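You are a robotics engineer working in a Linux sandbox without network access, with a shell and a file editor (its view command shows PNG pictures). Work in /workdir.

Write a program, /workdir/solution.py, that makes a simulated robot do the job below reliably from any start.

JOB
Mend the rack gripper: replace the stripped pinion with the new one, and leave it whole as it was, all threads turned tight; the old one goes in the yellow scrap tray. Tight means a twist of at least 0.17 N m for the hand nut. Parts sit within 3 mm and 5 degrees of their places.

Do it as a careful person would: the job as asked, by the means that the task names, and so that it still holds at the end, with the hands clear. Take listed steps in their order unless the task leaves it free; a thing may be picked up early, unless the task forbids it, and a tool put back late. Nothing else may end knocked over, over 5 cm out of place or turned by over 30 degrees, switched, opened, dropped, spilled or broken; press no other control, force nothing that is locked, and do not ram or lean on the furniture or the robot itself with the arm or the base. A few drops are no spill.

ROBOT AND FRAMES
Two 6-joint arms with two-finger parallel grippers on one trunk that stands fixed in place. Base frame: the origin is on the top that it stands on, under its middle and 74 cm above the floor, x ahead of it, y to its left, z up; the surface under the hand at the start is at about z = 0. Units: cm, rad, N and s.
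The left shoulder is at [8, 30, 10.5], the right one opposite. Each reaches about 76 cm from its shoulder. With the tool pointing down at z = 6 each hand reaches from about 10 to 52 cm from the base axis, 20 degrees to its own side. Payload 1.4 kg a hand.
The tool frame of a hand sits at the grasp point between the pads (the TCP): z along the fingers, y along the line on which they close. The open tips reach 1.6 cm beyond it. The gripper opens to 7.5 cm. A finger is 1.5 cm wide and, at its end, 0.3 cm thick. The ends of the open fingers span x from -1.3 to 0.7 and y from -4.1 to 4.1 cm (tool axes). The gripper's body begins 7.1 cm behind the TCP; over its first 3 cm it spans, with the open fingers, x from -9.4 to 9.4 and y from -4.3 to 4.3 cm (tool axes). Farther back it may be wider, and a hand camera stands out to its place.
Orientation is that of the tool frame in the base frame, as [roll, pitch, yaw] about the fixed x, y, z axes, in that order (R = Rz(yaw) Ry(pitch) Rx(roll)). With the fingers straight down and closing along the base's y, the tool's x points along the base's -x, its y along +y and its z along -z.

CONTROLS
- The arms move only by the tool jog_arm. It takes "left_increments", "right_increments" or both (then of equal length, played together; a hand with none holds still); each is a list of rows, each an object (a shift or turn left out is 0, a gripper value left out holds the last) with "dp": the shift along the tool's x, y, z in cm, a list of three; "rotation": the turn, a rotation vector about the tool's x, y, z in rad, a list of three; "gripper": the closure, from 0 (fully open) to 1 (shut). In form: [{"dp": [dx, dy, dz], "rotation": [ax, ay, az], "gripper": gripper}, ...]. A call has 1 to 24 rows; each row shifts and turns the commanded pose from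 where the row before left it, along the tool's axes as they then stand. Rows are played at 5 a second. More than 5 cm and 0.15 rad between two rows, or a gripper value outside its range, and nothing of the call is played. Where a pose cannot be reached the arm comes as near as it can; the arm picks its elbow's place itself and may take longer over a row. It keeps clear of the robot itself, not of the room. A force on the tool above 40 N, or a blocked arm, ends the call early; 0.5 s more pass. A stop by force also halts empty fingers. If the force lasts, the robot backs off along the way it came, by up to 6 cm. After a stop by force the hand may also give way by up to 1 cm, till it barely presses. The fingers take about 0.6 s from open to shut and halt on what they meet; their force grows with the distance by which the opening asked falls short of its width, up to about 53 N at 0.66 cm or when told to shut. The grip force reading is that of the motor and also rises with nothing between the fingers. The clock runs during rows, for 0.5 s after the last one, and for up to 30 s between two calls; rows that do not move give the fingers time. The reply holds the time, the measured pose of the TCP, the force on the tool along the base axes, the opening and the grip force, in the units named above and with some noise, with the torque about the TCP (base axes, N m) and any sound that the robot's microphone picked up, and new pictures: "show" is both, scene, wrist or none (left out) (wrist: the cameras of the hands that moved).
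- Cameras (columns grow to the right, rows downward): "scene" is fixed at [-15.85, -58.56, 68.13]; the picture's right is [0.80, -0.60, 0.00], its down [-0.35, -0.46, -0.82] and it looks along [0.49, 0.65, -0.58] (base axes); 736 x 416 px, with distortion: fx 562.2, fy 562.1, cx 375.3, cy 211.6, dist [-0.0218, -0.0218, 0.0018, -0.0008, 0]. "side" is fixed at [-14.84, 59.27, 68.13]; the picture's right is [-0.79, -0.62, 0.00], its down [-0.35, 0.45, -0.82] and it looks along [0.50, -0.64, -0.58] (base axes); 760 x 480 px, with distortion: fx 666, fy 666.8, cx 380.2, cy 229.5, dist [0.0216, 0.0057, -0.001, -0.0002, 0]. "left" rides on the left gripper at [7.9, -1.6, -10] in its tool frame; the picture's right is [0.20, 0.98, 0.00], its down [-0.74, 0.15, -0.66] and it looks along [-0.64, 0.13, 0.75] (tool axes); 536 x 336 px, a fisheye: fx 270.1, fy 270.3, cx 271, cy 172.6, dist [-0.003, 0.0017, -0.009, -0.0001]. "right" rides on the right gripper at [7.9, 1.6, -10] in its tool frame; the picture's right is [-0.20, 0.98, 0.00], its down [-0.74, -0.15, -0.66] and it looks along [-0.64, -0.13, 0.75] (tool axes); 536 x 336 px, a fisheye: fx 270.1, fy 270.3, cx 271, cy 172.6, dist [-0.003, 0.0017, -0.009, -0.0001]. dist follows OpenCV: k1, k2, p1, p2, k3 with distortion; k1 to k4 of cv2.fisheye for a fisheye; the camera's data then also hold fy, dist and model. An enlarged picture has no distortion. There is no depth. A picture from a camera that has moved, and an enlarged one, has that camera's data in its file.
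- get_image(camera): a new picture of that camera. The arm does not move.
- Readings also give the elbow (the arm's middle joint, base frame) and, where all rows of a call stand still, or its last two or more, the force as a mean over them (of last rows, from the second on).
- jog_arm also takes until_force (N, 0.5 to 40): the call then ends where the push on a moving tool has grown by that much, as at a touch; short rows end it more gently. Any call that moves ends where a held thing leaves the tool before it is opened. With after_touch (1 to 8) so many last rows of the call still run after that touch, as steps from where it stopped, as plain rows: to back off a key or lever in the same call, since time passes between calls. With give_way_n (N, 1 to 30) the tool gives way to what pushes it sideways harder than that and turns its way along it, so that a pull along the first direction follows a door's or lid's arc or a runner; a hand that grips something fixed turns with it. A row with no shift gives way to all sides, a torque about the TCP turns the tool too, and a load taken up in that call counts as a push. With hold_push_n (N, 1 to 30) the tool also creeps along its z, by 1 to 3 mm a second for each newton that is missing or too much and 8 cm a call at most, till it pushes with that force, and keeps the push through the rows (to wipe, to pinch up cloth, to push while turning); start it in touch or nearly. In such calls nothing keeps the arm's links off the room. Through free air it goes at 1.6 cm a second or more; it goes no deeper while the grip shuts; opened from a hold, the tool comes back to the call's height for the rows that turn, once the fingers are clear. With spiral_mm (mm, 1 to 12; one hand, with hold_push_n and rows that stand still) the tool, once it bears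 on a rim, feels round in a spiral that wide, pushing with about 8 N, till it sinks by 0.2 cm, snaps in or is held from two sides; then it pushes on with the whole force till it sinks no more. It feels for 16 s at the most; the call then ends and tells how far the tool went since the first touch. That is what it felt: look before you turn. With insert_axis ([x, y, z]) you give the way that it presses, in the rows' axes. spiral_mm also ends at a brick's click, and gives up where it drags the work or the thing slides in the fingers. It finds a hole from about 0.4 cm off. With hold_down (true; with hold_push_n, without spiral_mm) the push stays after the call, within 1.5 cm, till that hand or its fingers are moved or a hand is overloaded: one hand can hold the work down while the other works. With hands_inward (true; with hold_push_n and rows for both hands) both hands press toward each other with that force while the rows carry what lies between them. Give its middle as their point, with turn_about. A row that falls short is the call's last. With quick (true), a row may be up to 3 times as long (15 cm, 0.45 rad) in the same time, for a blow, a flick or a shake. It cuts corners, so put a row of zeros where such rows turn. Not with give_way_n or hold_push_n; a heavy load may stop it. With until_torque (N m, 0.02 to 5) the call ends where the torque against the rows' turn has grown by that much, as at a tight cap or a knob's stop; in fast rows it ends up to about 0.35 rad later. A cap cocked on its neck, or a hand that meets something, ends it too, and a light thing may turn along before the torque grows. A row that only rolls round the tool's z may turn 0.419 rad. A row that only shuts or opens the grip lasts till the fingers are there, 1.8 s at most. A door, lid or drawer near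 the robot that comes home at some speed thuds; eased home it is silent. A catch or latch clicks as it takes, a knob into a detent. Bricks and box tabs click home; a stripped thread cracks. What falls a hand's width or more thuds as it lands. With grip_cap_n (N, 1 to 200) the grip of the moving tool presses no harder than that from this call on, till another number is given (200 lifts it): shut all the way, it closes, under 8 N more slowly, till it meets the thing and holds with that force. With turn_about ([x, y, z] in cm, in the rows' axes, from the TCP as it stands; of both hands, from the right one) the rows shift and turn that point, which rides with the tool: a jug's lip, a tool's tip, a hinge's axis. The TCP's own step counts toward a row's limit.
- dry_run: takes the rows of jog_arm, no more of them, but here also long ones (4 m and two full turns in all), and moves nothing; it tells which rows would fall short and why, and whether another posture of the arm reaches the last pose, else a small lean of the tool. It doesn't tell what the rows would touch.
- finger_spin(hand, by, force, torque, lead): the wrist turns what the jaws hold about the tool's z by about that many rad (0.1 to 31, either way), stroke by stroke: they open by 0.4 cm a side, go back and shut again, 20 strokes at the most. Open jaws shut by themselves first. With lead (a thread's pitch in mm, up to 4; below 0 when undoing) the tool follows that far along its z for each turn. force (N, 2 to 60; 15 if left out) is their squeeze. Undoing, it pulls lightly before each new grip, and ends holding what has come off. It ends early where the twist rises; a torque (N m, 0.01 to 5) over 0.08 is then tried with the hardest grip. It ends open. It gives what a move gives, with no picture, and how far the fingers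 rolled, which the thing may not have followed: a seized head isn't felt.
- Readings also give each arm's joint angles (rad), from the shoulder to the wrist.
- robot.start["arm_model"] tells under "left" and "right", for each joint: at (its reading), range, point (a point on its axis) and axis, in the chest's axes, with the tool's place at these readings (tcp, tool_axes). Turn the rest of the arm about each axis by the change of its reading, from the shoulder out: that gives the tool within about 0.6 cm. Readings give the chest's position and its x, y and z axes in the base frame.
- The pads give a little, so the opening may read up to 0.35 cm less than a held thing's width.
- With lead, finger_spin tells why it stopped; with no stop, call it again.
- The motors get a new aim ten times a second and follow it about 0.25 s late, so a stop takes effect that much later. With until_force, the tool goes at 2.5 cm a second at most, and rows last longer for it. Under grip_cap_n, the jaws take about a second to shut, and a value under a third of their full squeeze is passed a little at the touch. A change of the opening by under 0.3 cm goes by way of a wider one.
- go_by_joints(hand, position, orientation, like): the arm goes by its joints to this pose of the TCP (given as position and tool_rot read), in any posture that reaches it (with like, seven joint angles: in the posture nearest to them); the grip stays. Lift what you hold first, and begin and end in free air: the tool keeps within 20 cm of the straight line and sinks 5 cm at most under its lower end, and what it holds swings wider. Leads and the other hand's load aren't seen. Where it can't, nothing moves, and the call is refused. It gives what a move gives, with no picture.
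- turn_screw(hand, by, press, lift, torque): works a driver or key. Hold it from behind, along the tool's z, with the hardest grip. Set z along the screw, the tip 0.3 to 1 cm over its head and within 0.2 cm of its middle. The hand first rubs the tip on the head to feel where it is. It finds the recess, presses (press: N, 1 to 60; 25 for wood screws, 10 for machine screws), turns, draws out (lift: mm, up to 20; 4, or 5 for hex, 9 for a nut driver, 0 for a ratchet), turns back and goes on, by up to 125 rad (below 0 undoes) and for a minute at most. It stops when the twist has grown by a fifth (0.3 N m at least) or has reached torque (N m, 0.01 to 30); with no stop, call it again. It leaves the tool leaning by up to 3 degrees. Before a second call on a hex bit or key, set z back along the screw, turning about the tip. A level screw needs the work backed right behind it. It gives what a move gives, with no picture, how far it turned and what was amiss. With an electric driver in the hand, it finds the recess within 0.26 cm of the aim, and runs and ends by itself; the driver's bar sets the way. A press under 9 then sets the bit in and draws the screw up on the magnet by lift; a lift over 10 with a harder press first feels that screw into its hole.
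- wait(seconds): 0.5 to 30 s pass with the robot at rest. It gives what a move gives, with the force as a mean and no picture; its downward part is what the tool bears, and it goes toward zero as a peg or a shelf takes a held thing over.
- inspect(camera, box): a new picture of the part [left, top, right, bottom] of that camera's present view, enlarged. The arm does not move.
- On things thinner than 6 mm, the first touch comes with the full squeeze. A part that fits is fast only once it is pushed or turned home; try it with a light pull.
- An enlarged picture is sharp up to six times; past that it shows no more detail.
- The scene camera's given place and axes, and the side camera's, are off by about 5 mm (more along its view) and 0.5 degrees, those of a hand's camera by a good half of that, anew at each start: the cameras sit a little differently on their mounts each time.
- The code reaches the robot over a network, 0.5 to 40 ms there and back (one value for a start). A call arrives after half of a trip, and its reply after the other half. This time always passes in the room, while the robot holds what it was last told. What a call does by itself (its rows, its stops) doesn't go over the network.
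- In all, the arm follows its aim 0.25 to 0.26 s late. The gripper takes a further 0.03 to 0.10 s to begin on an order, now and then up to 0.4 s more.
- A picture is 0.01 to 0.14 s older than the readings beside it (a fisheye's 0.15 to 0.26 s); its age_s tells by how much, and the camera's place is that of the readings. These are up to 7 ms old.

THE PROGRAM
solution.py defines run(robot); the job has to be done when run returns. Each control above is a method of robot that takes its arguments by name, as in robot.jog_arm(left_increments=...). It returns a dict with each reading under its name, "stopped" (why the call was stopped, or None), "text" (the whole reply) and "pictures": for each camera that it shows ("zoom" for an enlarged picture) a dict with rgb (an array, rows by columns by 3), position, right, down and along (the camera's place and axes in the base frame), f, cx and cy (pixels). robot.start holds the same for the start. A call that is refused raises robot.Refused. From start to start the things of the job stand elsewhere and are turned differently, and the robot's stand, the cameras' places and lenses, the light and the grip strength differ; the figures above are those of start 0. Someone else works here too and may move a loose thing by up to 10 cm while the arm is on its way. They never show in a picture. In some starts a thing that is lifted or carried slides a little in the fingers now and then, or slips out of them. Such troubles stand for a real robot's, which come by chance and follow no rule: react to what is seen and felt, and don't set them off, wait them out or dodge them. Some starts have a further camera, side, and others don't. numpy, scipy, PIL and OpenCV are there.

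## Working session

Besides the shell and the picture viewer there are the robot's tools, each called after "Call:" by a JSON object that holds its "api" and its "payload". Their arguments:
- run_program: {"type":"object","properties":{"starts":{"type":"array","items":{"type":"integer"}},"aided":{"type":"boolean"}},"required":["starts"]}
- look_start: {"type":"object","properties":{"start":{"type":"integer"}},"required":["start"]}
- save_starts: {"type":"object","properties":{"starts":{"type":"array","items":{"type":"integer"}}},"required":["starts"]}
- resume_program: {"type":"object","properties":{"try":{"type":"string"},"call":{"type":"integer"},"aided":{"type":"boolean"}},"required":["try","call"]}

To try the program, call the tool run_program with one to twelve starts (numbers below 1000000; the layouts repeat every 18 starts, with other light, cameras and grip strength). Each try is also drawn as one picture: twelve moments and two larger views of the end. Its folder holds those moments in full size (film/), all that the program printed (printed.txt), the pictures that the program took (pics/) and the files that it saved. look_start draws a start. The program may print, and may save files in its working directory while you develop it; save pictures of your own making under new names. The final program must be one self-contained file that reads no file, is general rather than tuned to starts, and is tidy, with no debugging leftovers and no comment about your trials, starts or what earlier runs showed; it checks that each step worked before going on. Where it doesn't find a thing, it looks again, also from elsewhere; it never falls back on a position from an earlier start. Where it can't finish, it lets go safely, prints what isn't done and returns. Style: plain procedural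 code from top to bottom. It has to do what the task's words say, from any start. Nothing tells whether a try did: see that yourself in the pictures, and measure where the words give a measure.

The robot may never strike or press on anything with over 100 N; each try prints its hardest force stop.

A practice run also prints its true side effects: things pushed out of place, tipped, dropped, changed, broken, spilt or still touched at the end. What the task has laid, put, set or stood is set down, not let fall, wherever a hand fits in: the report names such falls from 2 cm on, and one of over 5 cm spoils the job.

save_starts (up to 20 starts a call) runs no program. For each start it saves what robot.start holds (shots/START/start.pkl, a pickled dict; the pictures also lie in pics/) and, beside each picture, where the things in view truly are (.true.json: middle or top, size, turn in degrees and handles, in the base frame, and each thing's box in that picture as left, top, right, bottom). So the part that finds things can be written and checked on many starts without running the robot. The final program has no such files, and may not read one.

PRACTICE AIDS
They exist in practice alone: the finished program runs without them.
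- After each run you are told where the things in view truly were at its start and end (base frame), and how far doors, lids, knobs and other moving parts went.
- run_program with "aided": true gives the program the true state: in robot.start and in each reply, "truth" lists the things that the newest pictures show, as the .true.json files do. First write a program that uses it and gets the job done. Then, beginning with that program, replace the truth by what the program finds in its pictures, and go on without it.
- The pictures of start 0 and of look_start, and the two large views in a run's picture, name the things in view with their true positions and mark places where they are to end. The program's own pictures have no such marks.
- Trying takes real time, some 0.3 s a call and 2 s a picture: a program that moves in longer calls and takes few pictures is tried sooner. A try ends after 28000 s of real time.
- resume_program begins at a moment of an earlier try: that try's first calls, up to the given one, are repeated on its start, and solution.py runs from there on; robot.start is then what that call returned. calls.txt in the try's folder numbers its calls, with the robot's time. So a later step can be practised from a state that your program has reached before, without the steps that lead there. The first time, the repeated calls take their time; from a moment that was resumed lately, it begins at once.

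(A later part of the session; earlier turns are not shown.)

View /workdir/runs/037_start119/film.png

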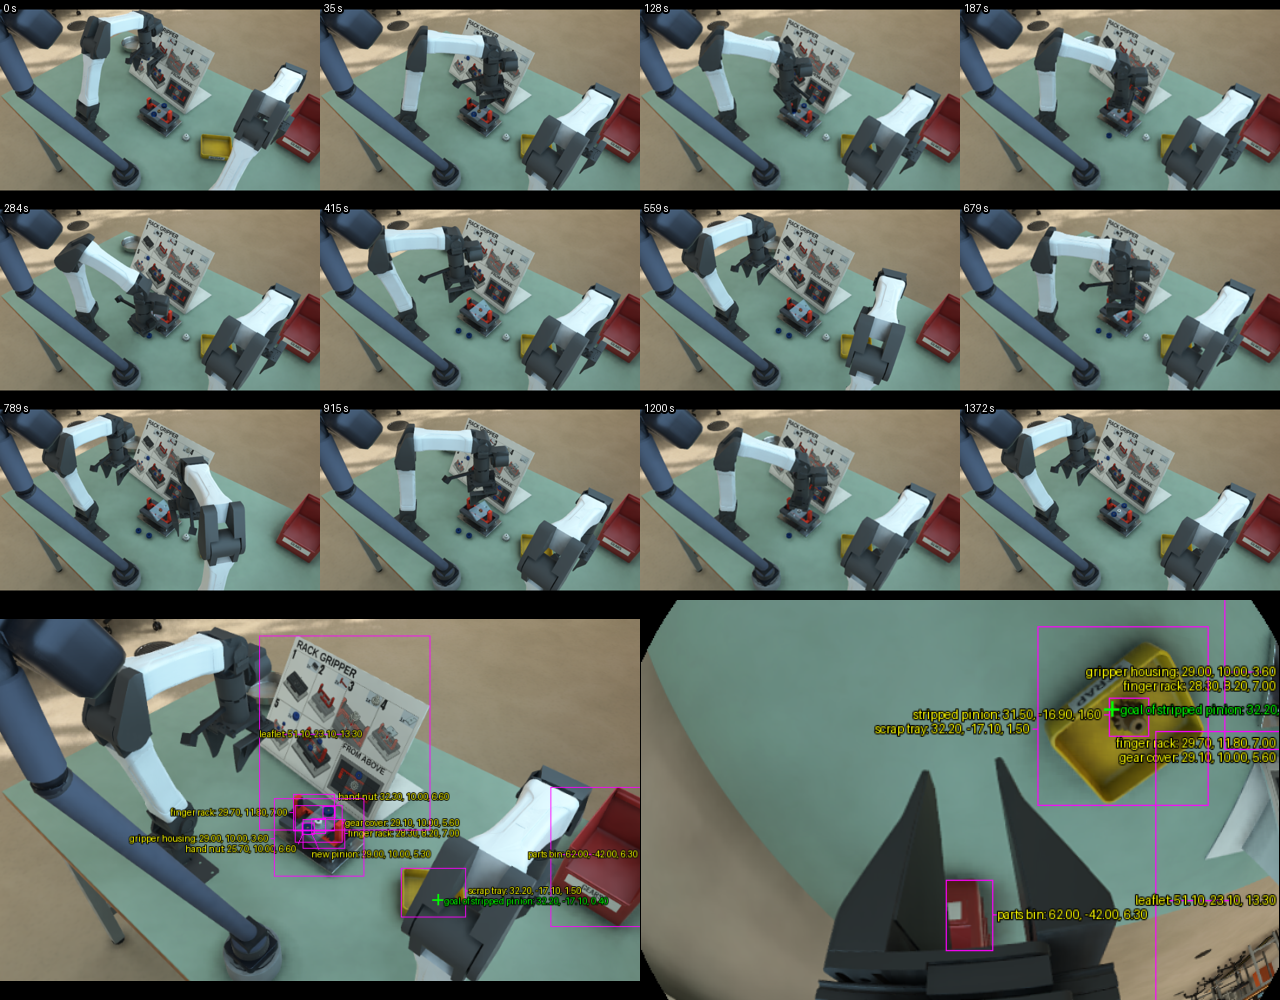

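```bash
cd /workdir && awk '{printf "%s:%s:%s ", $1,$2,substr($4,1,3)} END{print ""}' runs/037_start119/calls.txt | fold -w 220 | sed -n 1,60p | cut -c1-220 | tr -d 'og' | head -50; ls runs/037_start119/pics | wc -l
```

```text
1:0.1:et 2:0.2:et 3:0.7:ins 4:2.0:et 5:2.1:et 6:2.2:et 7:2.3:et 8:2.5:ins 9:4.6:j 10:4.6:ins 11:6.8:j 12:6.9:ins 13:10.8:j 14:10.8:ins 15:16.4:j 16:16.5:ins 17:23.6:j 18:23.6:ins 19:29.8:j 20:29.8:ins 2
1:32.5:j 22:32.5:ins 23:34.6:et 24:34.7:et 25:34.7:et 26:36.4:j 27:40.4:j 28:40.4:ins 29:42.8:j 30:42.8:ins 31:44.6:j 32:47.9:j 33:51.5:j 34:56.0:j 35:59.6:j 36:63.9:j 37:67.5:j 38:71.8:j 39:75
.4:j 40:79.8:j 41:83.8:j 42:88.2:j 43:91.7:j 44:96.0:j 45:99.6:j 46:103.9:j 47:107.5:j 48:111.8:j 49:115.4:j 50:116.5:j 51:120.8:j 52:124.4:j 53:125.5:j 54:126.6:j 55:127.8:j 56:133.3:j
 57:134.7:j 58:134.7:ins 59:137.0:j 60:137.7:j 61:139.4:j 62:139.4:et 63:139.5:et 64:139.7:ins 65:139.8:et 66:139.9:et 67:141.4:j 68:145.1:j 69:145.2:ins 70:149.2:j 71:149.2:ins 72:151.0:j 73:152.0:j
 74:153.1:j 75:154.3:j 76:154.3:ins 77:155.8:j 78:156.9:j 79:158.0:j 80:159.2:j 81:160.3:j 82:161.4:j 83:162.6:j 84:163.5:j 85:164.8:j 86:164.8:ins 87:165.0:et 88:165.0:et 89:170.0:j 90:170.0:
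ins 91:173.7:j 92:173.7:ins 93:175.4:j 94:178.8:j 95:182.3:j 96:186.7:j 97:190.8:j 98:195.1:j 99:198.7:j 100:203.0:j 101:206.6:j 102:210.9:j 103:214.5:j 104:218.9:j 105:222.5:j 106:226.8:j 1
07:230.4:j 108:234.5:j 109:238.1:j 110:242.4:j 111:246.0:j 112:247.1:j 113:251.4:j 114:255.0:j 115:256.1:j 116:260.7:j 117:264.4:j 118:265.5:j 119:266.7:j 120:267.8:j 121:273.1:j 122:273.2:i
ns 123:274.6:j 124:275.8:j 125:276.9:j 126:278.0:j 127:279.2:j 128:280.3:j 129:281.2:j 130:282.1:j 131:283.5:j 132:283.5:ins 133:283.6:et 134:283.7:et 135:285.6:j 136:289.7:j 137:289.7:ins 138:293
.6:j 139:293.7:ins 140:296.1:j 141:296.1:ins 142:298.2:j 143:299.2:j 144:301.3:j 145:303.7:j 146:304.6:j 147:304.7:et 148:304.7:et 149:305.1:ins 150:306.3:ins 151:307.4:ins 152:308.6:ins 153:309.8:ins 154
:310.9:ins 155:312.2:ins 156:313.0:ins 157:316.1:j 158:317.1:j 159:317.1:et 160:317.5:ins 161:318.9:ins 162:319.0:ins 163:319.1:ins 164:319.8:ins 165:320.8:ins 166:321.8:ins 167:329.6:ins 168:333.6:ins 169:337.4:ins
 170:344.7:j 171:344.7:et 172:345.0:ins 173:345.4:ins 174:345.5:ins 175:346.6:ins 176:347.4:ins 177:348.1:ins 178:349.7:ins 179:354.1:ins 180:363.9:ins 181:368.7:ins 182:377.7:et 183:377.8:et 184:378.2:ins 185:379.2
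:ins 186:379.9:ins 187:380.6:ins 188:381.6:ins 189:382.6:ins 190:383.4:ins 191:384.0:ins 192:387.8:j 193:387.8:et 194:388.1:ins 195:388.3:ins 196:388.4:ins 197:389.6:ins 198:390.6:ins 199:391.4:ins 200:392.6:ins 201:3
96.6:ins 202:400.5:ins 203:405.3:ins 204:414.6:et 205:414.6:et 206:415.1:ins 207:416.3:ins 208:417.3:ins 209:418.1:ins 210:419.3:ins 211:420.1:ins 212:420.8:ins 213:421.5:ins 214:425.9:j 215:431.4:j 216:432.1:j 2
17:432.1:ins 218:436.6:j 219:436.6:ins 220:441.0:j 221:441.1:et 222:441.4:et 223:441.5:et 224:441.9:ins 225:442.6:ins 226:443.7:ins 227:444.8:ins 228:445.9:ins 229:446.8:ins 230:447.6:ins 231:448.4:ins 232:453.4:j
 233:458.2:j 234:458.2:et 235:458.5:ins 236:458.6:ins 237:458.7:ins 238:459.7:ins 239:466.9:ins 240:475.3:et 241:475.4:et 242:475.7:ins 243:476.6:ins 244:477.4:ins 245:478.4:ins 246:479.4:ins 247:480.3:ins 248:481
.0:ins 249:481.9:ins 250:486.5:j 251:486.5:et 252:486.9:ins 253:487.6:ins 254:487.7:ins 255:487.8:ins 256:488.6:ins 257:489.6:ins 258:490.7:ins 259:502.4:ins 260:513.7:ins 261:520.4:ins 262:524.8:et 263:524.9:et 264
:525.3:ins 265:526.6:ins 266:527.6:ins 267:528.6:ins 268:530.0:ins 269:530.7:ins 270:532.4:ins 271:533.2:ins 272:539.7:j 273:539.7:et 274:540.0:ins 275:541.0:ins 276:544.7:et 277:544.8:et 278:545.1:ins 279:546.0:ins
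 280:547.4:ins 281:548.9:ins 282:550.1:ins 283:551.0:ins 284:552.3:ins 285:553.1:ins 286:556.1:j 287:558.5:j 288:558.5:et 289:559.1:et 290:559.2:et 291:559.6:ins 292:560.6:ins 293:561.7:ins 294:562.9:ins 295:564.1
:ins 296:565.4:ins 297:566.2:ins 298:567.1:ins 299:570.7:j 300:576.2:j 301:577.3:j 302:577.3:et 303:577.7:ins 304:578.8:ins 305:580.0:ins 306:581.7:ins 307:585.0:et 308:585.1:et 309:585.6:ins 310:586.6:ins 311:5
87.8:ins 312:588.7:ins 313:590.3:ins 314:591.6:ins 315:592.3:ins 316:593.7:ins 317:599.7:j 318:600.9:j 319:605.5:j 320:605.5:et 321:605.8:ins 322:606.4:ins 323:607.3:ins 324:608.5:ins 325:609.9:ins 326:617.0:j 3
27:622.4:j 328:623.4:j 329:623.4:et 330:623.6:ins 331:623.8:ins 332:623.9:ins 333:624.1:ins 334:625.1:ins 335:625.8:ins 336:626.6:ins 337:630.3:ins 338:634.4:ins 339:639.3:ins 340:644.5:et 341:644.5:et 342:645.0:i
ns 343:646.2:ins 344:647.4:ins 345:648.3:ins 346:649.8:ins 347:651.1:ins 348:652.1:ins 349:653.1:ins 350:656.9:j 351:656.9:et 352:657.2:ins 353:658.1:ins 354:658.3:ins 355:658.4:ins 356:659.4:ins 357:660.5:ins 358:662
.0:ins 359:671.0:ins 360:679.1:ins 361:682.7:ins 362:696.5:j 363:696.5:et 364:696.9:ins 365:697.6:ins 366:698.4:ins 367:698.5:ins 368:699.6:ins 369:700.3:ins 370:701.8:ins 371:711.1:ins 372:716.3:ins 373:725.5:ins 374
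:731.2:et 375:731.3:et 376:731.6:ins 377:732.1:ins 378:733.0:ins 379:733.8:ins 380:735.3:ins 381:736.3:ins 382:737.4:ins 383:738.4:ins 384:741.6:j 385:741.6:et 386:741.9:ins 387:742.0:ins 388:742.1:ins 389:742.8:ins
 390:743.6:ins 391:744.4:ins 392:745.6:ins 393:756.4:ins 394:760.6:ins 395:766.6:ins 396:770.7:et 397:770.8:et 398:771.1:ins 399:772.4:ins 400:773.5:ins 401:774.4:ins 402:775.4:ins 403:776.3:ins 404:776.8:ins 405:777.6
:ins 406:781.7:j 407:785.9:j 408:785.9:et 409:786.5:ins 410:789.3:et 411:789.3:et 412:789.6:ins 413:790.4:ins 414:791.5:ins 415:792.3:ins 416:793.4:ins 417:794.1:ins 418:794.6:ins 419:795.5:ins 420:801.0:j 421:8
05.8:j 422:805.8:et 423:806.1:ins 424:806.2:ins 425:806.3:ins 426:807.5:ins 427:816.6:ins 428:826.3:et 429:826.4:et 430:826.7:ins 431:827.5:ins 432:828.0:ins 433:828.9:ins 434:830.1:ins 435:831.1:ins 436:831.9:ins 4
37:833.1:ins 438:837.8:j 439:837.8:et 440:838.2:ins 441:838.9:ins 442:839.0:ins 443:839.2:ins 444:839.8:ins 445:841.0:ins 446:842.1:ins 447:851.0:et 448:851.1:et 449:857.0:j 450:858.0:j 451:863.7:j 452:866.2:j
 453:866.2:ins 454:871.6:j 455:871.7:ins 456:871.9:ins 457:874.6:j 458:874.6:ins 459:874.8:ins 460:877.4:j 461:878.3:j 462:880.4:j 463:881.4:j 464:882.7:j 465:882.7:et 466:882.8:et 467:883.2:ins 468:884
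.1:ins 469:885.3:ins 470:886.4:ins 471:888.0:ins 472:889.2:ins 473:890.0:ins 474:891.3:ins 475:897.8:j 476:900.4:j 477:904.6:j 478:904.7:et 479:905.0:ins 480:905.5:ins 481:905.6:ins 482:905.7:ins 483:906.6:ins 484
:907.6:ins 485:909.0:ins 486:915.1:et 487:915.2:et 488:917.0:j 489:921.4:j 490:921.5:ins 491:922.6:ins 492:925.3:j 493:925.3:ins 494:926.1:ins 495:929.1:j 496:930.0:j 497:932.1:j 498:936.9:j 499:937.0:ins
 500:938.4:j 501:939.5:j 502:940.6:j 503:941.8:j 504:942.9:j 505:944.0:j 506:945.0:j 507:945.9:j 508:947.2:j 509:947.2:ins 510:952.8:j 511:952.8:ins 512:955.9:j 513:955.9:ins 514:958.7:j 515:960.1
:j 516:961.3:j 517:962.5:j 518:962.5:ins 519:964.0:j 520:965.2:j 521:966.3:j 522:967.4:j 523:968.6:j 524:969.7:j 525:970.8:j 526:971.8:j 527:972.9:j 528:972.9:ins 529:973.2:et 530:973.3:et 531:9
79.7:j 532:982.6:j 533:983.7:j 534:989.5:j 535:992.5:j 536:992.5:ins 537:996.3:j 538:996.3:ins 539:1002.5:j 540:1004.9:j 541:1004.9:ins 542:1007.2:j 543:1007.2:ins 544:1009.5:j 545:1009.5:ins 546:1011
.5:j 547:1012.4:j 548:1015.1:j 549:1020.2:j 550:1020.2:et 551:1022.9:j 552:1022.9:ins 553:1024.2:j 554:1025.3:j 555:1026.5:j 556:1027.6:j 557:1028.7:j 558:1029.9:j 559:1031.0:j 560:1031.9:j 561
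:1033.3:j 562:1033.3:ins 563:1033.9:et 564:1038.5:j 565:1043.1:j 566:1044.0:j 567:1044.1:ins 568:1045.9:j 569:1051.3:j 570:1051.3:ins 571:1055.3:j 572:1055.4:ins 573:1057.6:j 574:1057.7:ins 575:1059.6:j
 576:1060.5:j 577:1061.6:j 578:1066.2:j 579:1066.2:ins 580:1069.6:j 581:1069.6:ins 582:1069.7:ins 583:1072.0:j 584:1072.0:ins 585:1072.1:ins 586:1074.4:j 587:1074.4:ins 588:1074.6:ins 589:1076.9:j 590:1076
.9:ins 591:1077.1:ins 592:1078.9:j 593:1080.1:j 594:1081.4:j 595:1082.3:j 596:1083.3:j 597:1084.6:j 598:1084.6:ins 599:1084.8:ins 600:1086.4:j 601:1087.3:j 602:1092.5:j 603:1092.5:ins 604:1095.5:j 605
:1095.5:ins 606:1097.9:j 607:1097.9:ins 608:1100.0:j 609:1101.0:j 610:1102.1:j 611:1106.4:j 612:1106.4:ins 613:1110.1:j 614:1110.1:ins 615:1110.3:ins 616:1112.7:j 617:1112.7:ins 618:1113.5:ins 619:1115.4:j
 620:1116.7:j 621:1118.2:j 622:1119.2:j 623:1120.4:j 624:1121.5:j 625:1121.5:ins 626:1121.7:ins 627:1123.4:j 628:1129.1:j 629:1129.1:ins 630:1131.5:j 631:1131.5:ins 632:1133.4:j 633:1134.8:j 634:1135
.9:j 635:1140.2:j 636:1140.3:ins 637:1144.0:j 638:1144.0:ins 639:1144.2:ins 640:1146.6:j 641:1146.6:ins 642:1146.8:ins 643:1148.7:j 644:1149.8:j 645:1151.8:j 646:1156.1:j 647:1159.7:j 648:1164.1:j 649
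:1167.7:j 650:1172.0:j 651:1175.7:j 652:1180.0:j 653:1183.6:j 654:1187.9:j 655:1192.3:j 656:1196.6:j 657:1200.5:j 658:1204.9:j 659:1208.4:j 660:1212.8:j 661:1217.1:j 662:1221.5:j 663:1225.5:j
 664:1228.1:j 665:1229.0:j 666:1229.9:j 667:1230.9:j 668:1231.8:j 669:1232.5:j 670:1233.5:j 671:1235.0:j 672:1235.0:ins 673:1236.0:ins 674:1241.6:j 675:1241.6:ins 676:1246.0:j 677:1246.0:ins 678:1248
.3:j 679:1248.3:ins 680:1250.1:j 681:1251.0:j 682:1252.2:j 683:1255.4:j 684:1255.4:ins 685:1259.3:j 686:1259.3:ins 687:1259.6:ins 688:1261.9:j 689:1261.9:ins 690:1262.2:ins 691:1264.5:j 692:1264.5:ins 693
:1266.0:ins 694:1267.9:j 695:1269.5:j 696:1271.7:j 697:1271.7:ins 698:1273.6:ins 699:1275.5:j 700:1276.6:j 701:1278.4:j 702:1282.8:j 703:1286.3:j 704:1290.7:j 705:1294.2:j 706:1298.6:j 707:1302.1:j
 708:1306.5:j 709:1310.4:j 710:1314.8:j 711:1318.4:j 712:1322.6:j 713:1326.2:j 714:1330.5:j 715:1334.0:j 716:1338.8:j 717:1342.3:j 718:1346.7:j 719:1350.7:j 720:1353.2:j 721:1354.1:j 722:1355
.1:j 723:1356.0:j 724:1356.7:j 725:1357.6:j 726:1359.2:j 727:1359.2:ins 728:1361.1:ins 729:1364.2:j 730:1365.2:j 731:1365.2:ins 732:1371.8:j 
820
```

```bash
cd /workdir && cmp solution.py dev/old/v27/sol.py && echo same && cat runs/037_start119/printed.txt && ls runs/037_start119 && ls runs/037_start119/pics | wc -l && sed -n 135,175p runs/037_start119/calls.txt
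```

```text
same
Trouble: the near nut slipped out of the fingers
Trouble: the cover slipped out of the fingers
Trouble: the cover is nowhere to be seen
Trouble: the cover slipped out of the fingers
Done.
calls.txt
film
film.png
pics
printed.txt
solution.py
820
135 285.6 s jog_arm
136 289.7 s jog_arm
137 289.7 s inspect
138 293.6 s jog_arm
139 293.7 s inspect
140 296.1 s jog_arm
141 296.1 s inspect
142 298.2 s jog_arm
143 299.2 s jog_arm
144 301.3 s jog_arm
145 303.7 s jog_arm
146 304.6 s jog_arm
147 304.7 s get_image
148 304.7 s get_image
149 305.1 s inspect
150 306.3 s inspect
151 307.4 s inspect
152 308.6 s inspect
153 309.8 s inspect
154 310.9 s inspect
155 312.2 s inspect
156 313.0 s inspect
157 316.1 s jog_arm
158 317.1 s jog_arm
159 317.1 s get_image
160 317.5 s inspect
161 318.9 s inspect
162 319.0 s inspect
163 319.1 s inspect
164 319.8 s inspect
165 320.8 s inspect
166 321.8 s inspect
167 329.6 s inspect
168 333.6 s inspect
169 337.4 s inspect
170 344.7 s jog_arm
171 344.7 s get_image
172 345.0 s inspect
173 345.4 s inspect
174 345.5 s inspect
175 346.6 s inspect
```

```bash
cd /workdir && cat dev/p6_looking.py dev/p7_finding.py
```

```text
# ---------------------------------------------------------------- looking

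def view(robot, room, camera, points=None):
    """A new picture; with points, one that is enlarged to take them in. Its screens are solids that hide things."""
    picture = dict(room["cameras"][camera], screens=[])
    arm = room["arms"].get(camera)
    if arm:
        tool = true_pose(arm)
        picture.update(pose=tool @ arm["mount"], screens=placed(tool, finger_shape(arm["opening"]))[1])
    if points is None:
        picture["rgb"] = robot.get_image(camera=camera)["pictures"][camera]["rgb"]
        if not arm or arm["calibrated"]:
            room["bare"] |= cv2.erode(plan_view(picture, "table", 0), np.ones((3, 3), np.uint8)) > 0.9
        return picture
    size, pixels = np.array(picture["rgb"].shape[1::-1]), project(picture, points)
    low = np.clip(pixels.min(0), 0, size - 24)
    box = [int(v) for v in (*low, *np.clip(pixels.max(0), low + 24, size))]
    zoom = robot.inspect(camera=camera, box=box)["pictures"]["zoom"]
    zoom = {key: zoom[key] for key in ("rgb", "f", "cx", "cy")}
    return prepared(dict(zoom, **{key: picture[key] for key in ("pose", "screens", "green")}), points.mean(0), 75)


def around(points, margin):
    return (points[:, None] + block((-margin, margin), (-margin, margin), [0])).reshape(-1, 3)


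def rack_pose(side, shift):
    return upright([0, side * shift, 0], (side < 0) * np.pi)


def housing_shape(room):
    """The body, the racks' fingers and the parts that are known to sit in their places."""
    racks = [placed(rack_pose(side, shift), rack_shape(teeth=False)) for side, shift in zip((1, -1), room["racks"])]
    parts = [placed(inverse(room["housing"]) @ part["pose"], hub_shape() if 0 < part["period"] < 1 else part["shape"])
             for part in room["parts"] if part["seated"] and not part["lost"]]
    return joined([body_shape()] + racks + parts)


def fit_housing(robot, room, camera, span):
    """An enlarged picture of the housing, where it seems to stand in it, and the fit's quality."""
    H = room["housing"]
    picture = view(robot, room, camera, around(carry(H, block((-4.5, 4.5), (-7, 7), (4, 8))), 0.6 * span))
    arm, guesses = room["arms"].get(camera), [H]
    if arm and arm["held"]:
        picture["screens"] += placed(true_pose(arm) @ arm["hold"], arm["held"]["shape"])[1]
    if span > 1:
        guesses = [H @ upright([0, 0, z], yaw) for z in span * np.linspace(-0.6, 0.6, 5) for yaw in (-0.09, 0, 0.09)]
    return picture, *find_shape(picture, guesses, housing_shape(room), span, [1.5, 1.5, 1.5, 0.06, 0.06, 0.1], 8)


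def note_housing(room, pose):
    """The housing stands level on the table at this pose, with the parts that sit on it."""
    pose = upright([*pose[:2, 3], 0], heading(pose))
    for part in room["parts"]:
        if part["seated"]:
            part["pose"] = pose @ inverse(room["housing"]) @ part["pose"]
    room["housing"] = pose


def take_bearings(robot, room, arm, span=0.6):
    """Tell from a picture of the housing where the hand truly is, or that the housing has moved; returns it."""
    fits = [fit_housing(robot, room, arm["hand"], span)]
    if fits[0][2] < 0.55:
        fits.append(fit_housing(robot, room, arm["hand"], 3))
    picture, T, quality = max(fits, key=lambda fit: fit[2])
    if quality < GOOD_FIT:
        room["housing lost"] = True
        raise Trouble(f"the {arm['hand']} hand's camera does not make out the housing")
    change = difference(T, room["housing"])
    if length(change[:2]) > 2 or abs(change[5]) > 0.08:
        note_housing(room, T)
    mend = room["housing"] @ inverse(T)
    arm["offsets"] += np.linalg.solve(forward(arm, arm["joints"] + arm["offsets"])[1],
                                      difference(mend @ true_pose(arm), true_pose(arm)))
    return dict(picture, pose=mend @ picture["pose"], screens=[carry(mend, s) for s in picture["screens"]])


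def measure_racks(room, picture):
    """How far each rack's finger stands outward of the place in rack_shape."""
    edges, solids = housing_shape(room)
    picture = dict(picture, screens=picture["screens"] + [carry(room["housing"], s) for s in solids[:5] + solids[9:]])
    for k, side in enumerate((1, -1)):
        guesses = [room["housing"] @ rack_pose(side, shift) for shift in np.arange(-2, 0.9, 0.07)]
        T = best_guesses(picture, guesses, rack_shape(), 0)[0]
        T, quality = fit_shape(picture, T, rack_shape(), [0.02, 0.3, 0.01, 0.001, 0.001, 0.001], (4, 3, 2.5))
        if quality > 0.35:
            room["racks"][k] = side * (inverse(room["housing"]) @ T)[1, 3]


def calibrate_camera(robot, room, arm):
    """Find where the camera sits on the hand from the look of the open fingers."""
    edges = finger_shape(7.5)[0]
    for yaw in (0, 0.9, -0.9, 1.6, -1.6):
        glide(robot, arm, downward(rest_pose(arm)[:3, 3], yaw), 2.5)
        tool = true_pose(arm)
        picture = dict(view(robot, room, arm["hand"], carry(tool, block([0.7], (-4.6, 4.6), (2.5, -2)))), screens=[])
        T, quality = find_shape(picture, [tool], (edges, []), 0.9, [0.4, 0.4, 0.4, 0.006, 0.006, 0.006])
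        if quality > 0.75:
            arm.update(mount=inverse(T) @ picture["pose"], mounted=True)
            return
    raise Trouble(f"the {arm['hand']} hand's camera does not make out its fingers")


def calibrate_arm(robot, room, arm, first):
    """Fit the joints' offsets, and for the first arm the housing's place too, to several views of the housing."""
    H, views = room["housing"], []

    def misfit(x):
        housing = H @ upright([*x[:2], 0], x[2])
        seen = [difference(housing @ tool, forward(arm, joints + x[3:])[0]) for joints, tool in views]
        return np.r_[np.ravel(seen / np.repeat([0.08, 0.006], 3)), x[:3] / [1.3, 1.3, 0.08] * (1 if first else 1000),
                     x[3:] / 0.025]

    def add_view(span):
        _, T, quality = fit_housing(robot, room, arm["hand"], span)
        if quality > GOOD_FIT:
            views.append((arm["joints"], inverse(T) @ true_pose(arm)))
            x = least_squares(misfit, np.zeros(9)).x
            note_housing(room, H @ upright([*x[:2], 0], x[2]))
            arm["offsets"] = x[3:]

    for swerve in (0, 0.25, -0.25):
        if not views:
            go_to_look(robot, room, arm, H[:3, 3], swerve)
            add_view(4)
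    if not views:
        room["housing lost"] = True
        raise Trouble(f"the {arm['hand']} hand's camera does not make out the housing")
    for roll in (1.2, -1.2, 0) if first else ():
        arrive(robot, room, arm, over_housing(room, arm, roll))
        add_view(1.2)
    arm["calibrated"] = True


def fit_part(picture, guesses, part, span, tries=2):
    freedom = [1, 1, 1, 0.05, 0.05, 0.2 if part["period"] else 0.001]
    return find_shape(picture, guesses, part["shape"], span, freedom, tries)


def facing(picture, T):
    """The cosine of the angle at which the camera sees a flat thing's face."""
    ray = picture["pose"][:3, 3] - T[:3, 3]
    return abs(T[:3, 2] @ ray) / length(ray)


def masked(picture, part):
    return dict(picture, mask=colour_mask(picture, part["colour"]))


def credibility(room, picture, part, T):
    """How well the part's colour in a masked picture bears out this pose, from 0 to 1.

    The clear cover needs much of its face in view, tinted and outside the housing.
    """
    if part["colour"] == "tinted":
        face = np.r_[rectangle(4, 2.4, 0.4, 0.6), rectangle(2.3, 1.4, 0.4, 0.6)]
        u, v = edge_pixels(picture, T, visible_edges(picture, T, (face, [])))[0].astype(int).T
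        outside = (np.abs(carry(inverse(room["housing"]) @ T, face[:, :3])) > [4, 7.2, DECK - 0.6]).any(1).mean()
        shares = facing(picture, T) * len(u) / len(face) / 0.45, picture["mask"][v, u].sum() / (0.8 * len(u) + 1)
        return np.minimum(shares, 1).prod() * outside ** 3
    drawn = np.zeros(picture["mask"].shape, np.uint8)
    for solid in part["shape"][1]:
        cv2.fillConvexPoly(drawn, cv2.convexHull(project(picture, carry(T, solid)).astype(np.int32)), 1)
    size = int(0.5 * np.sqrt(drawn.sum())) + 1
    patch = picture["mask"] & cv2.dilate(drawn, np.ones((size, size), np.uint8))
    return min((drawn & patch).sum() / (0.8 * (drawn | patch).sum() + 1), 1) ** 0.6


def with_sides(picture, part, T):
    """A part's shape with the lines where its round sides turn away from the camera."""
    x, y, _ = carry(inverse(T), picture["pose"][:3, 3])
    aside = np.array([-y, x]) / np.hypot(x, y)
    lines = [segment((*radius * side * aside, low), (*radius * side * aside, high), 0.07)
             for radius, low, high in part["sides"] for side in (-1, 1)]
    return np.vstack([part["shape"][0], *lines]), part["shape"][1]


def best_fit(room, picture, guesses, part, span):
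    """The best fit of a part from many rough guesses, and its quality; ever fewer are tried on sharper pictures."""
    edges, solids = part["shape"]
    coarse, finer = (masked(prepared(picture, guesses[0][:3, 3], scale), part)
                     for scale in (24 / span, 110 / part["radius"]))
    starts = best_guesses(dict(coarse, screens=[]), guesses, (edges[::3], solids), span)[:400]
    fits = [(T, (1 - rank / 4000) * credibility(room, coarse, part, T)) for rank, T in enumerate(starts)]
    freedom = [1, 1, 1, 0.15, 0.15, 0.2 if part["period"] else 0.001]
    for sharper, count in ((finer, 30), (masked(picture, part), 8)):
        fits = [fit_shape(sharper, T, with_sides(picture, part, T), freedom, (8, 6, 5, 4, 3, 2.5))
                for T, _ in sorted(fits, key=lambda fit: -fit[1])[:count]]
        fits = [(T, quality * credibility(room, sharper, part, T)) for T, quality in fits]
    return max(fits, key=lambda fit: fit[1])


def refined(room, picture, part, best):
    """A fit that is only fair may have the tilt or the distance wrong, so better ones are sought around it."""
    for _ in range(2):
        T, quality = best
        if 0.25 < quality < 0.75:
            ray = T[:3, 3] - picture["pose"][:3, 3]
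            guesses = [displaced(T, np.r_[stretch * ray, tip]) for stretch in (-0.1, -0.04, 0, 0.04, 0.1)
                       for tip in block(*[np.linspace(-0.3, 0.3, 5)] * 2, (-0.1, 0, 0.1))]
            best = max(best, best_fit(room, picture, guesses, part, 0.25 * part["radius"]), key=lambda fit: fit[1])
    return best


def note_pose(room, part, T, quality=1.0):
    """Note where a part is seen, and whether that is its place in the housing; a nut may stand higher on its stud.

    Tells whether the sighting counts: a poor one does not, nor one in mid-air, nor one where a like part lies.
    """
    likes = [other for other in room["parts"]
             if other["name"] != part["name"] and other["period"] == part["period"] and not other["lost"]]
    grounded = -3.5 < carry(T, part["outline"])[:, 2].min() < (10.5 if at_housing(room, T[:3, 3], 2) else 3.5)
    if quality < GOOD_FIT or not grounded or any(length(T[:3, 3] - other["pose"][:3, 3]) < 1.8 for other in likes):
        return False
    if not askew(T):
        T = upright(T[:3, 3], heading(T))
    place = room["housing"] @ part["place"]
    miss = difference(T, place)
    rise = np.clip(miss[2], 0, THREAD_LENGTH if part["colour"] == "blue" else 0)
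    seated = not askew(T) and length(miss[:2]) < 0.45 and abs(miss[2] - rise) < 0.5
    if part["colour"] == "tinted":
        seated = seated and abs(wrap(heading(T) - heading(place), np.pi)) < 0.1
    part.update(pose=raised(place, rise) if seated else T, seated=seated, lost=False)
    return True


def view_among(robot, room, camera, points):
    """An enlarged picture in which the housing counts as a screen."""
    picture = view(robot, room, camera, points)
    return dict(picture, screens=picture["screens"] + [carry(room["housing"], s) for s in housing_shape(room)[1][:9]])


def sight_part(robot, room, camera, part, span):
    """Look closely at a part that should lie near its noted pose; tells whether it does, and notes how."""
    pose = part["pose"]
    picture = view_among(robot, room, camera, around(part_points(part), span + 0.2))
    guesses = [pose @ upright([0, 0, 0], yaw) for yaw in (np.linspace(-0.19, 0.19, 7) if part["period"] else [0])]
    if part["colour"] == "blue":
        guesses.append(pose @ frame([0, 0, part["height"]], turn([np.pi, 0, 0])))
    T, quality = fit_part(picture, guesses, part, span)
    if part["colour"] == "tinted":
        quality *= credibility(room, masked(picture, part), part, T)
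    if 0.1 < lean(pose) < 3:
        T, quality = refined(room, picture, part, (T, quality))
    return note_pose(room, part, T, quality)


def resting_turns(part):
    """Rotations in which a fallen part may have come to rest."""
    if part["colour"] == "tinted":
        tilts, ways, yaws = (0.25, 0.5, 0.8, 1.1), 8, np.arange(18) * np.pi / 18
    else:
        tilts, ways, yaws = (0.4, 1.2, 1.6, 2, 2.7), 20, np.unique(np.arange(3) * part["period"] / 3)
    tips = [(0, 0, 0)] + [(np.pi, 0, 0)] * (part["colour"] != "tinted")
    tips += [tilt * point for tilt in tilts for point in circle(0, 0, 0, 1, ways)[:, :3]]
    return [turn(tip) @ turn([0, 0, yaw]) for tip in tips for yaw in yaws]


def search_for(robot, room, camera, part, eye, place):
    """Look for a part that may lie anyhow, on the table or the housing, near the line of sight from eye to a place."""
    span, guesses = max(1.2, 0.7 * part["radius"]), []
    if at_housing(room, at_height(eye, place, 6), span):
        place = at_height(eye, place, 6)
    picture = view_among(robot, room, camera, around(place + block([0], [0], (-1, 1)), span + part["radius"]))
    for R, level in product(resting_turns(part), (0, FLOOR, DECK, 6.2, STUD_TOP)):
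        points = part["outline"] @ R.T
        T = frame(at_height(eye, place, level + points[:, 2].mean() - points[:, 2].min()) - points.mean(0), R)
        borne = level == 0 or at_housing(room, T[:3, 3], span)
        if borne and (part["colour"] != "tinted" or facing(picture, T) > 0.45):
            guesses.append(T)
    return note_pose(room, part, *refined(room, picture, part, best_fit(room, picture, guesses, part, span)))


def check_hold(robot, room, arm):
    """Measure how the part lies in the fingers."""
    part, tool = arm["held"], true_pose(arm)
    picture = view(robot, room, arm["hand"], around(carry(tool @ arm["hold"], part["outline"]), 0.4))
    T, quality = fit_part(picture, [tool @ arm["hold"]], part, 0.6)
    if quality < 0.62:
        guesses = [tool @ frame([0, 0, 1], turn([0, tilt, 0])) @ frame([0, 0, slide - 1]) @ arm["hold"]
                   for tilt in np.linspace(-0.6, 0.6, 9) for slide in (0, 0.4)]
        T, quality = fit_part(picture, guesses, part, 0.8, 6)
    if quality > GOOD_FIT:
        arm["hold"] = inverse(tool) @ T
    return quality > GOOD_FIT


# ---------------------------------------------------------------- finding things

def fixed_pictures(robot, room):
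    return [(camera, view(robot, room, camera)) for camera in room["cameras"] if camera not in room["arms"]]


def pictures_from_everywhere(robot, room, near):
    """Yields cameras, their pictures and, for a hand's, the place that it looks at: ever more places around near."""
    for x, y, swerve in ((0, 0, 0), (0, 0, 0.4), (0, 13, 0), (0, -13, 0), (-13, 0, 0), (8, 0, 0),
                         (0, 30, 0), (0, -30, 0), (-18, 20, 0), (-18, -20, 0), (0, 0, -0.4)):
        if not swerve:
            yield from ((camera, picture, None) for camera, picture in fixed_pictures(robot, room))
        place = np.array([near[0] + x, near[1] + y, 0])
        arm = min(room["arms"].values(), key=lambda arm: polar(arm, place)[0] - 8 * arm["calibrated"])
        make_ready(robot, room, arm)
        try:
            go_to_look(robot, room, arm, place, swerve)
        except NoWay:
            continue
        if arm["held"] is None:
            open_clear(robot, room, arm, 7.5)
        yield arm["hand"], view(robot, room, arm["hand"]), place


def find_housing(robot, room):
    before = room["housing"]
    for camera, picture, _ in pictures_from_everywhere(robot, room, before[:2, 3]):
        for score, pose in spot(picture, "red")[:2]:
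            if score > 0.1:
                note_housing(room, upright(pose[:3, 3], heading(before) + wrap(heading(pose) - heading(before), np.pi)))
                _, T, quality = fit_housing(robot, room, camera, 2)
                if quality > 0.4:
                    room["housing lost"] = False
                    middle = at_height(picture["pose"][:3, 3], carry(T, [0, 0, DECK]), DECK)
                    return note_housing(room, upright(middle, heading(T)))
                note_housing(room, before)
    raise Unseen("the gripper is nowhere to be seen")


def find_tray(robot, room):
    for _, picture, _ in pictures_from_everywhere(robot, room, room["housing"][:2, 3]):
        radius, pose = spot_tray(picture)
        if radius > 3.2:
            room["tray"] = pose
            return
    raise Unseen("the yellow tray is nowhere to be seen")


def recognise(robot, room, camera, picture, part):
    """Try the places in this picture where the part may stand alone; notes it if one of them bears a closer look."""
    for score, pose in spot(picture, part["colour"]):
        trial = dict(part, pose=pose)
        if score > 0.25 and sight_part(robot, room, camera, trial, 1.2):
            lowest = part_points(trial)[:, 2].min()
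            if lean(trial["pose"]) < 0.25 and abs(lowest) < 3.5:
                return note_pose(room, part, raised(trial["pose"], -lowest))
    return False


def find_part(robot, room, part):
    for camera, picture, place in pictures_from_everywhere(robot, room, part["pose"][:2, 3]):
        if recognise(robot, room, camera, picture, part):
            return
        if place is None:
            continue
        if at_housing(room, place, 3):
            take_bearings(robot, room, room["arms"][camera], 1.5)
            trial = dict(part, pose=room["housing"] @ part["place"])
            if sight_part(robot, room, camera, trial, 1) and note_pose(room, part, trial["pose"]):
                return
        heights, eye = ground(room), picture["pose"][:3, 3]
        for score, pose in spot(picture, part["colour"], place):
            likely = score > 0.2 and heights[tuple(cell_index(pose[:3, 3]))] < RACK_TOP + 0.1
            if likely and search_for(robot, room, camera, part, eye, raised(pose, 1)[:3, 3]):
                return
    raise Unseen(f"the {part['name']} is nowhere to be seen")


def lies_in_tray(robot, room, arm, part):
    """Tells whether the hand's camera sees the tray's yellow all around the part."""
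    picture, ring = view(robot, room, arm["hand"]), np.abs(length(GRID - part["pose"][:2, 3]) - 2.5) < 0.5
    return plan_view(picture, "yellow", 1)[ring].mean() > 2 * plan_view(picture, "table", 1)[ring].mean() + 0.15


def keep_track(robot, room):
    """Note it if someone has moved the tray or the new pinion."""
    for camera, picture in fixed_pictures(robot, room):
        radius, pose = spot_tray(picture)
        if radius > 4.2 and length(pose[:2, 3] - room["tray"][:2, 3]) > 3:
            room["tray"] = pose
        for part in room["parts"]:
            if part["colour"] == "white" and not part["seated"]:
                score, pose = spot(picture, "white")[0]
                if score > 0.75 and length(pose[:2, 3] - part["pose"][:2, 3]) > 3:
                    recognise(robot, room, camera, picture, part)


def make_ready(robot, room, arm):
    for other in room["arms"].values():
        if not other["mounted"]:
            calibrate_camera(robot, room, other)
        elif other is not arm:
            withdraw(robot, room, other)
    if not arm["calibrated"] and not room["housing lost"]:
        calibrate_arm(robot, room, arm, not any(other["calibrated"] for other in room["arms"].values()))
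```

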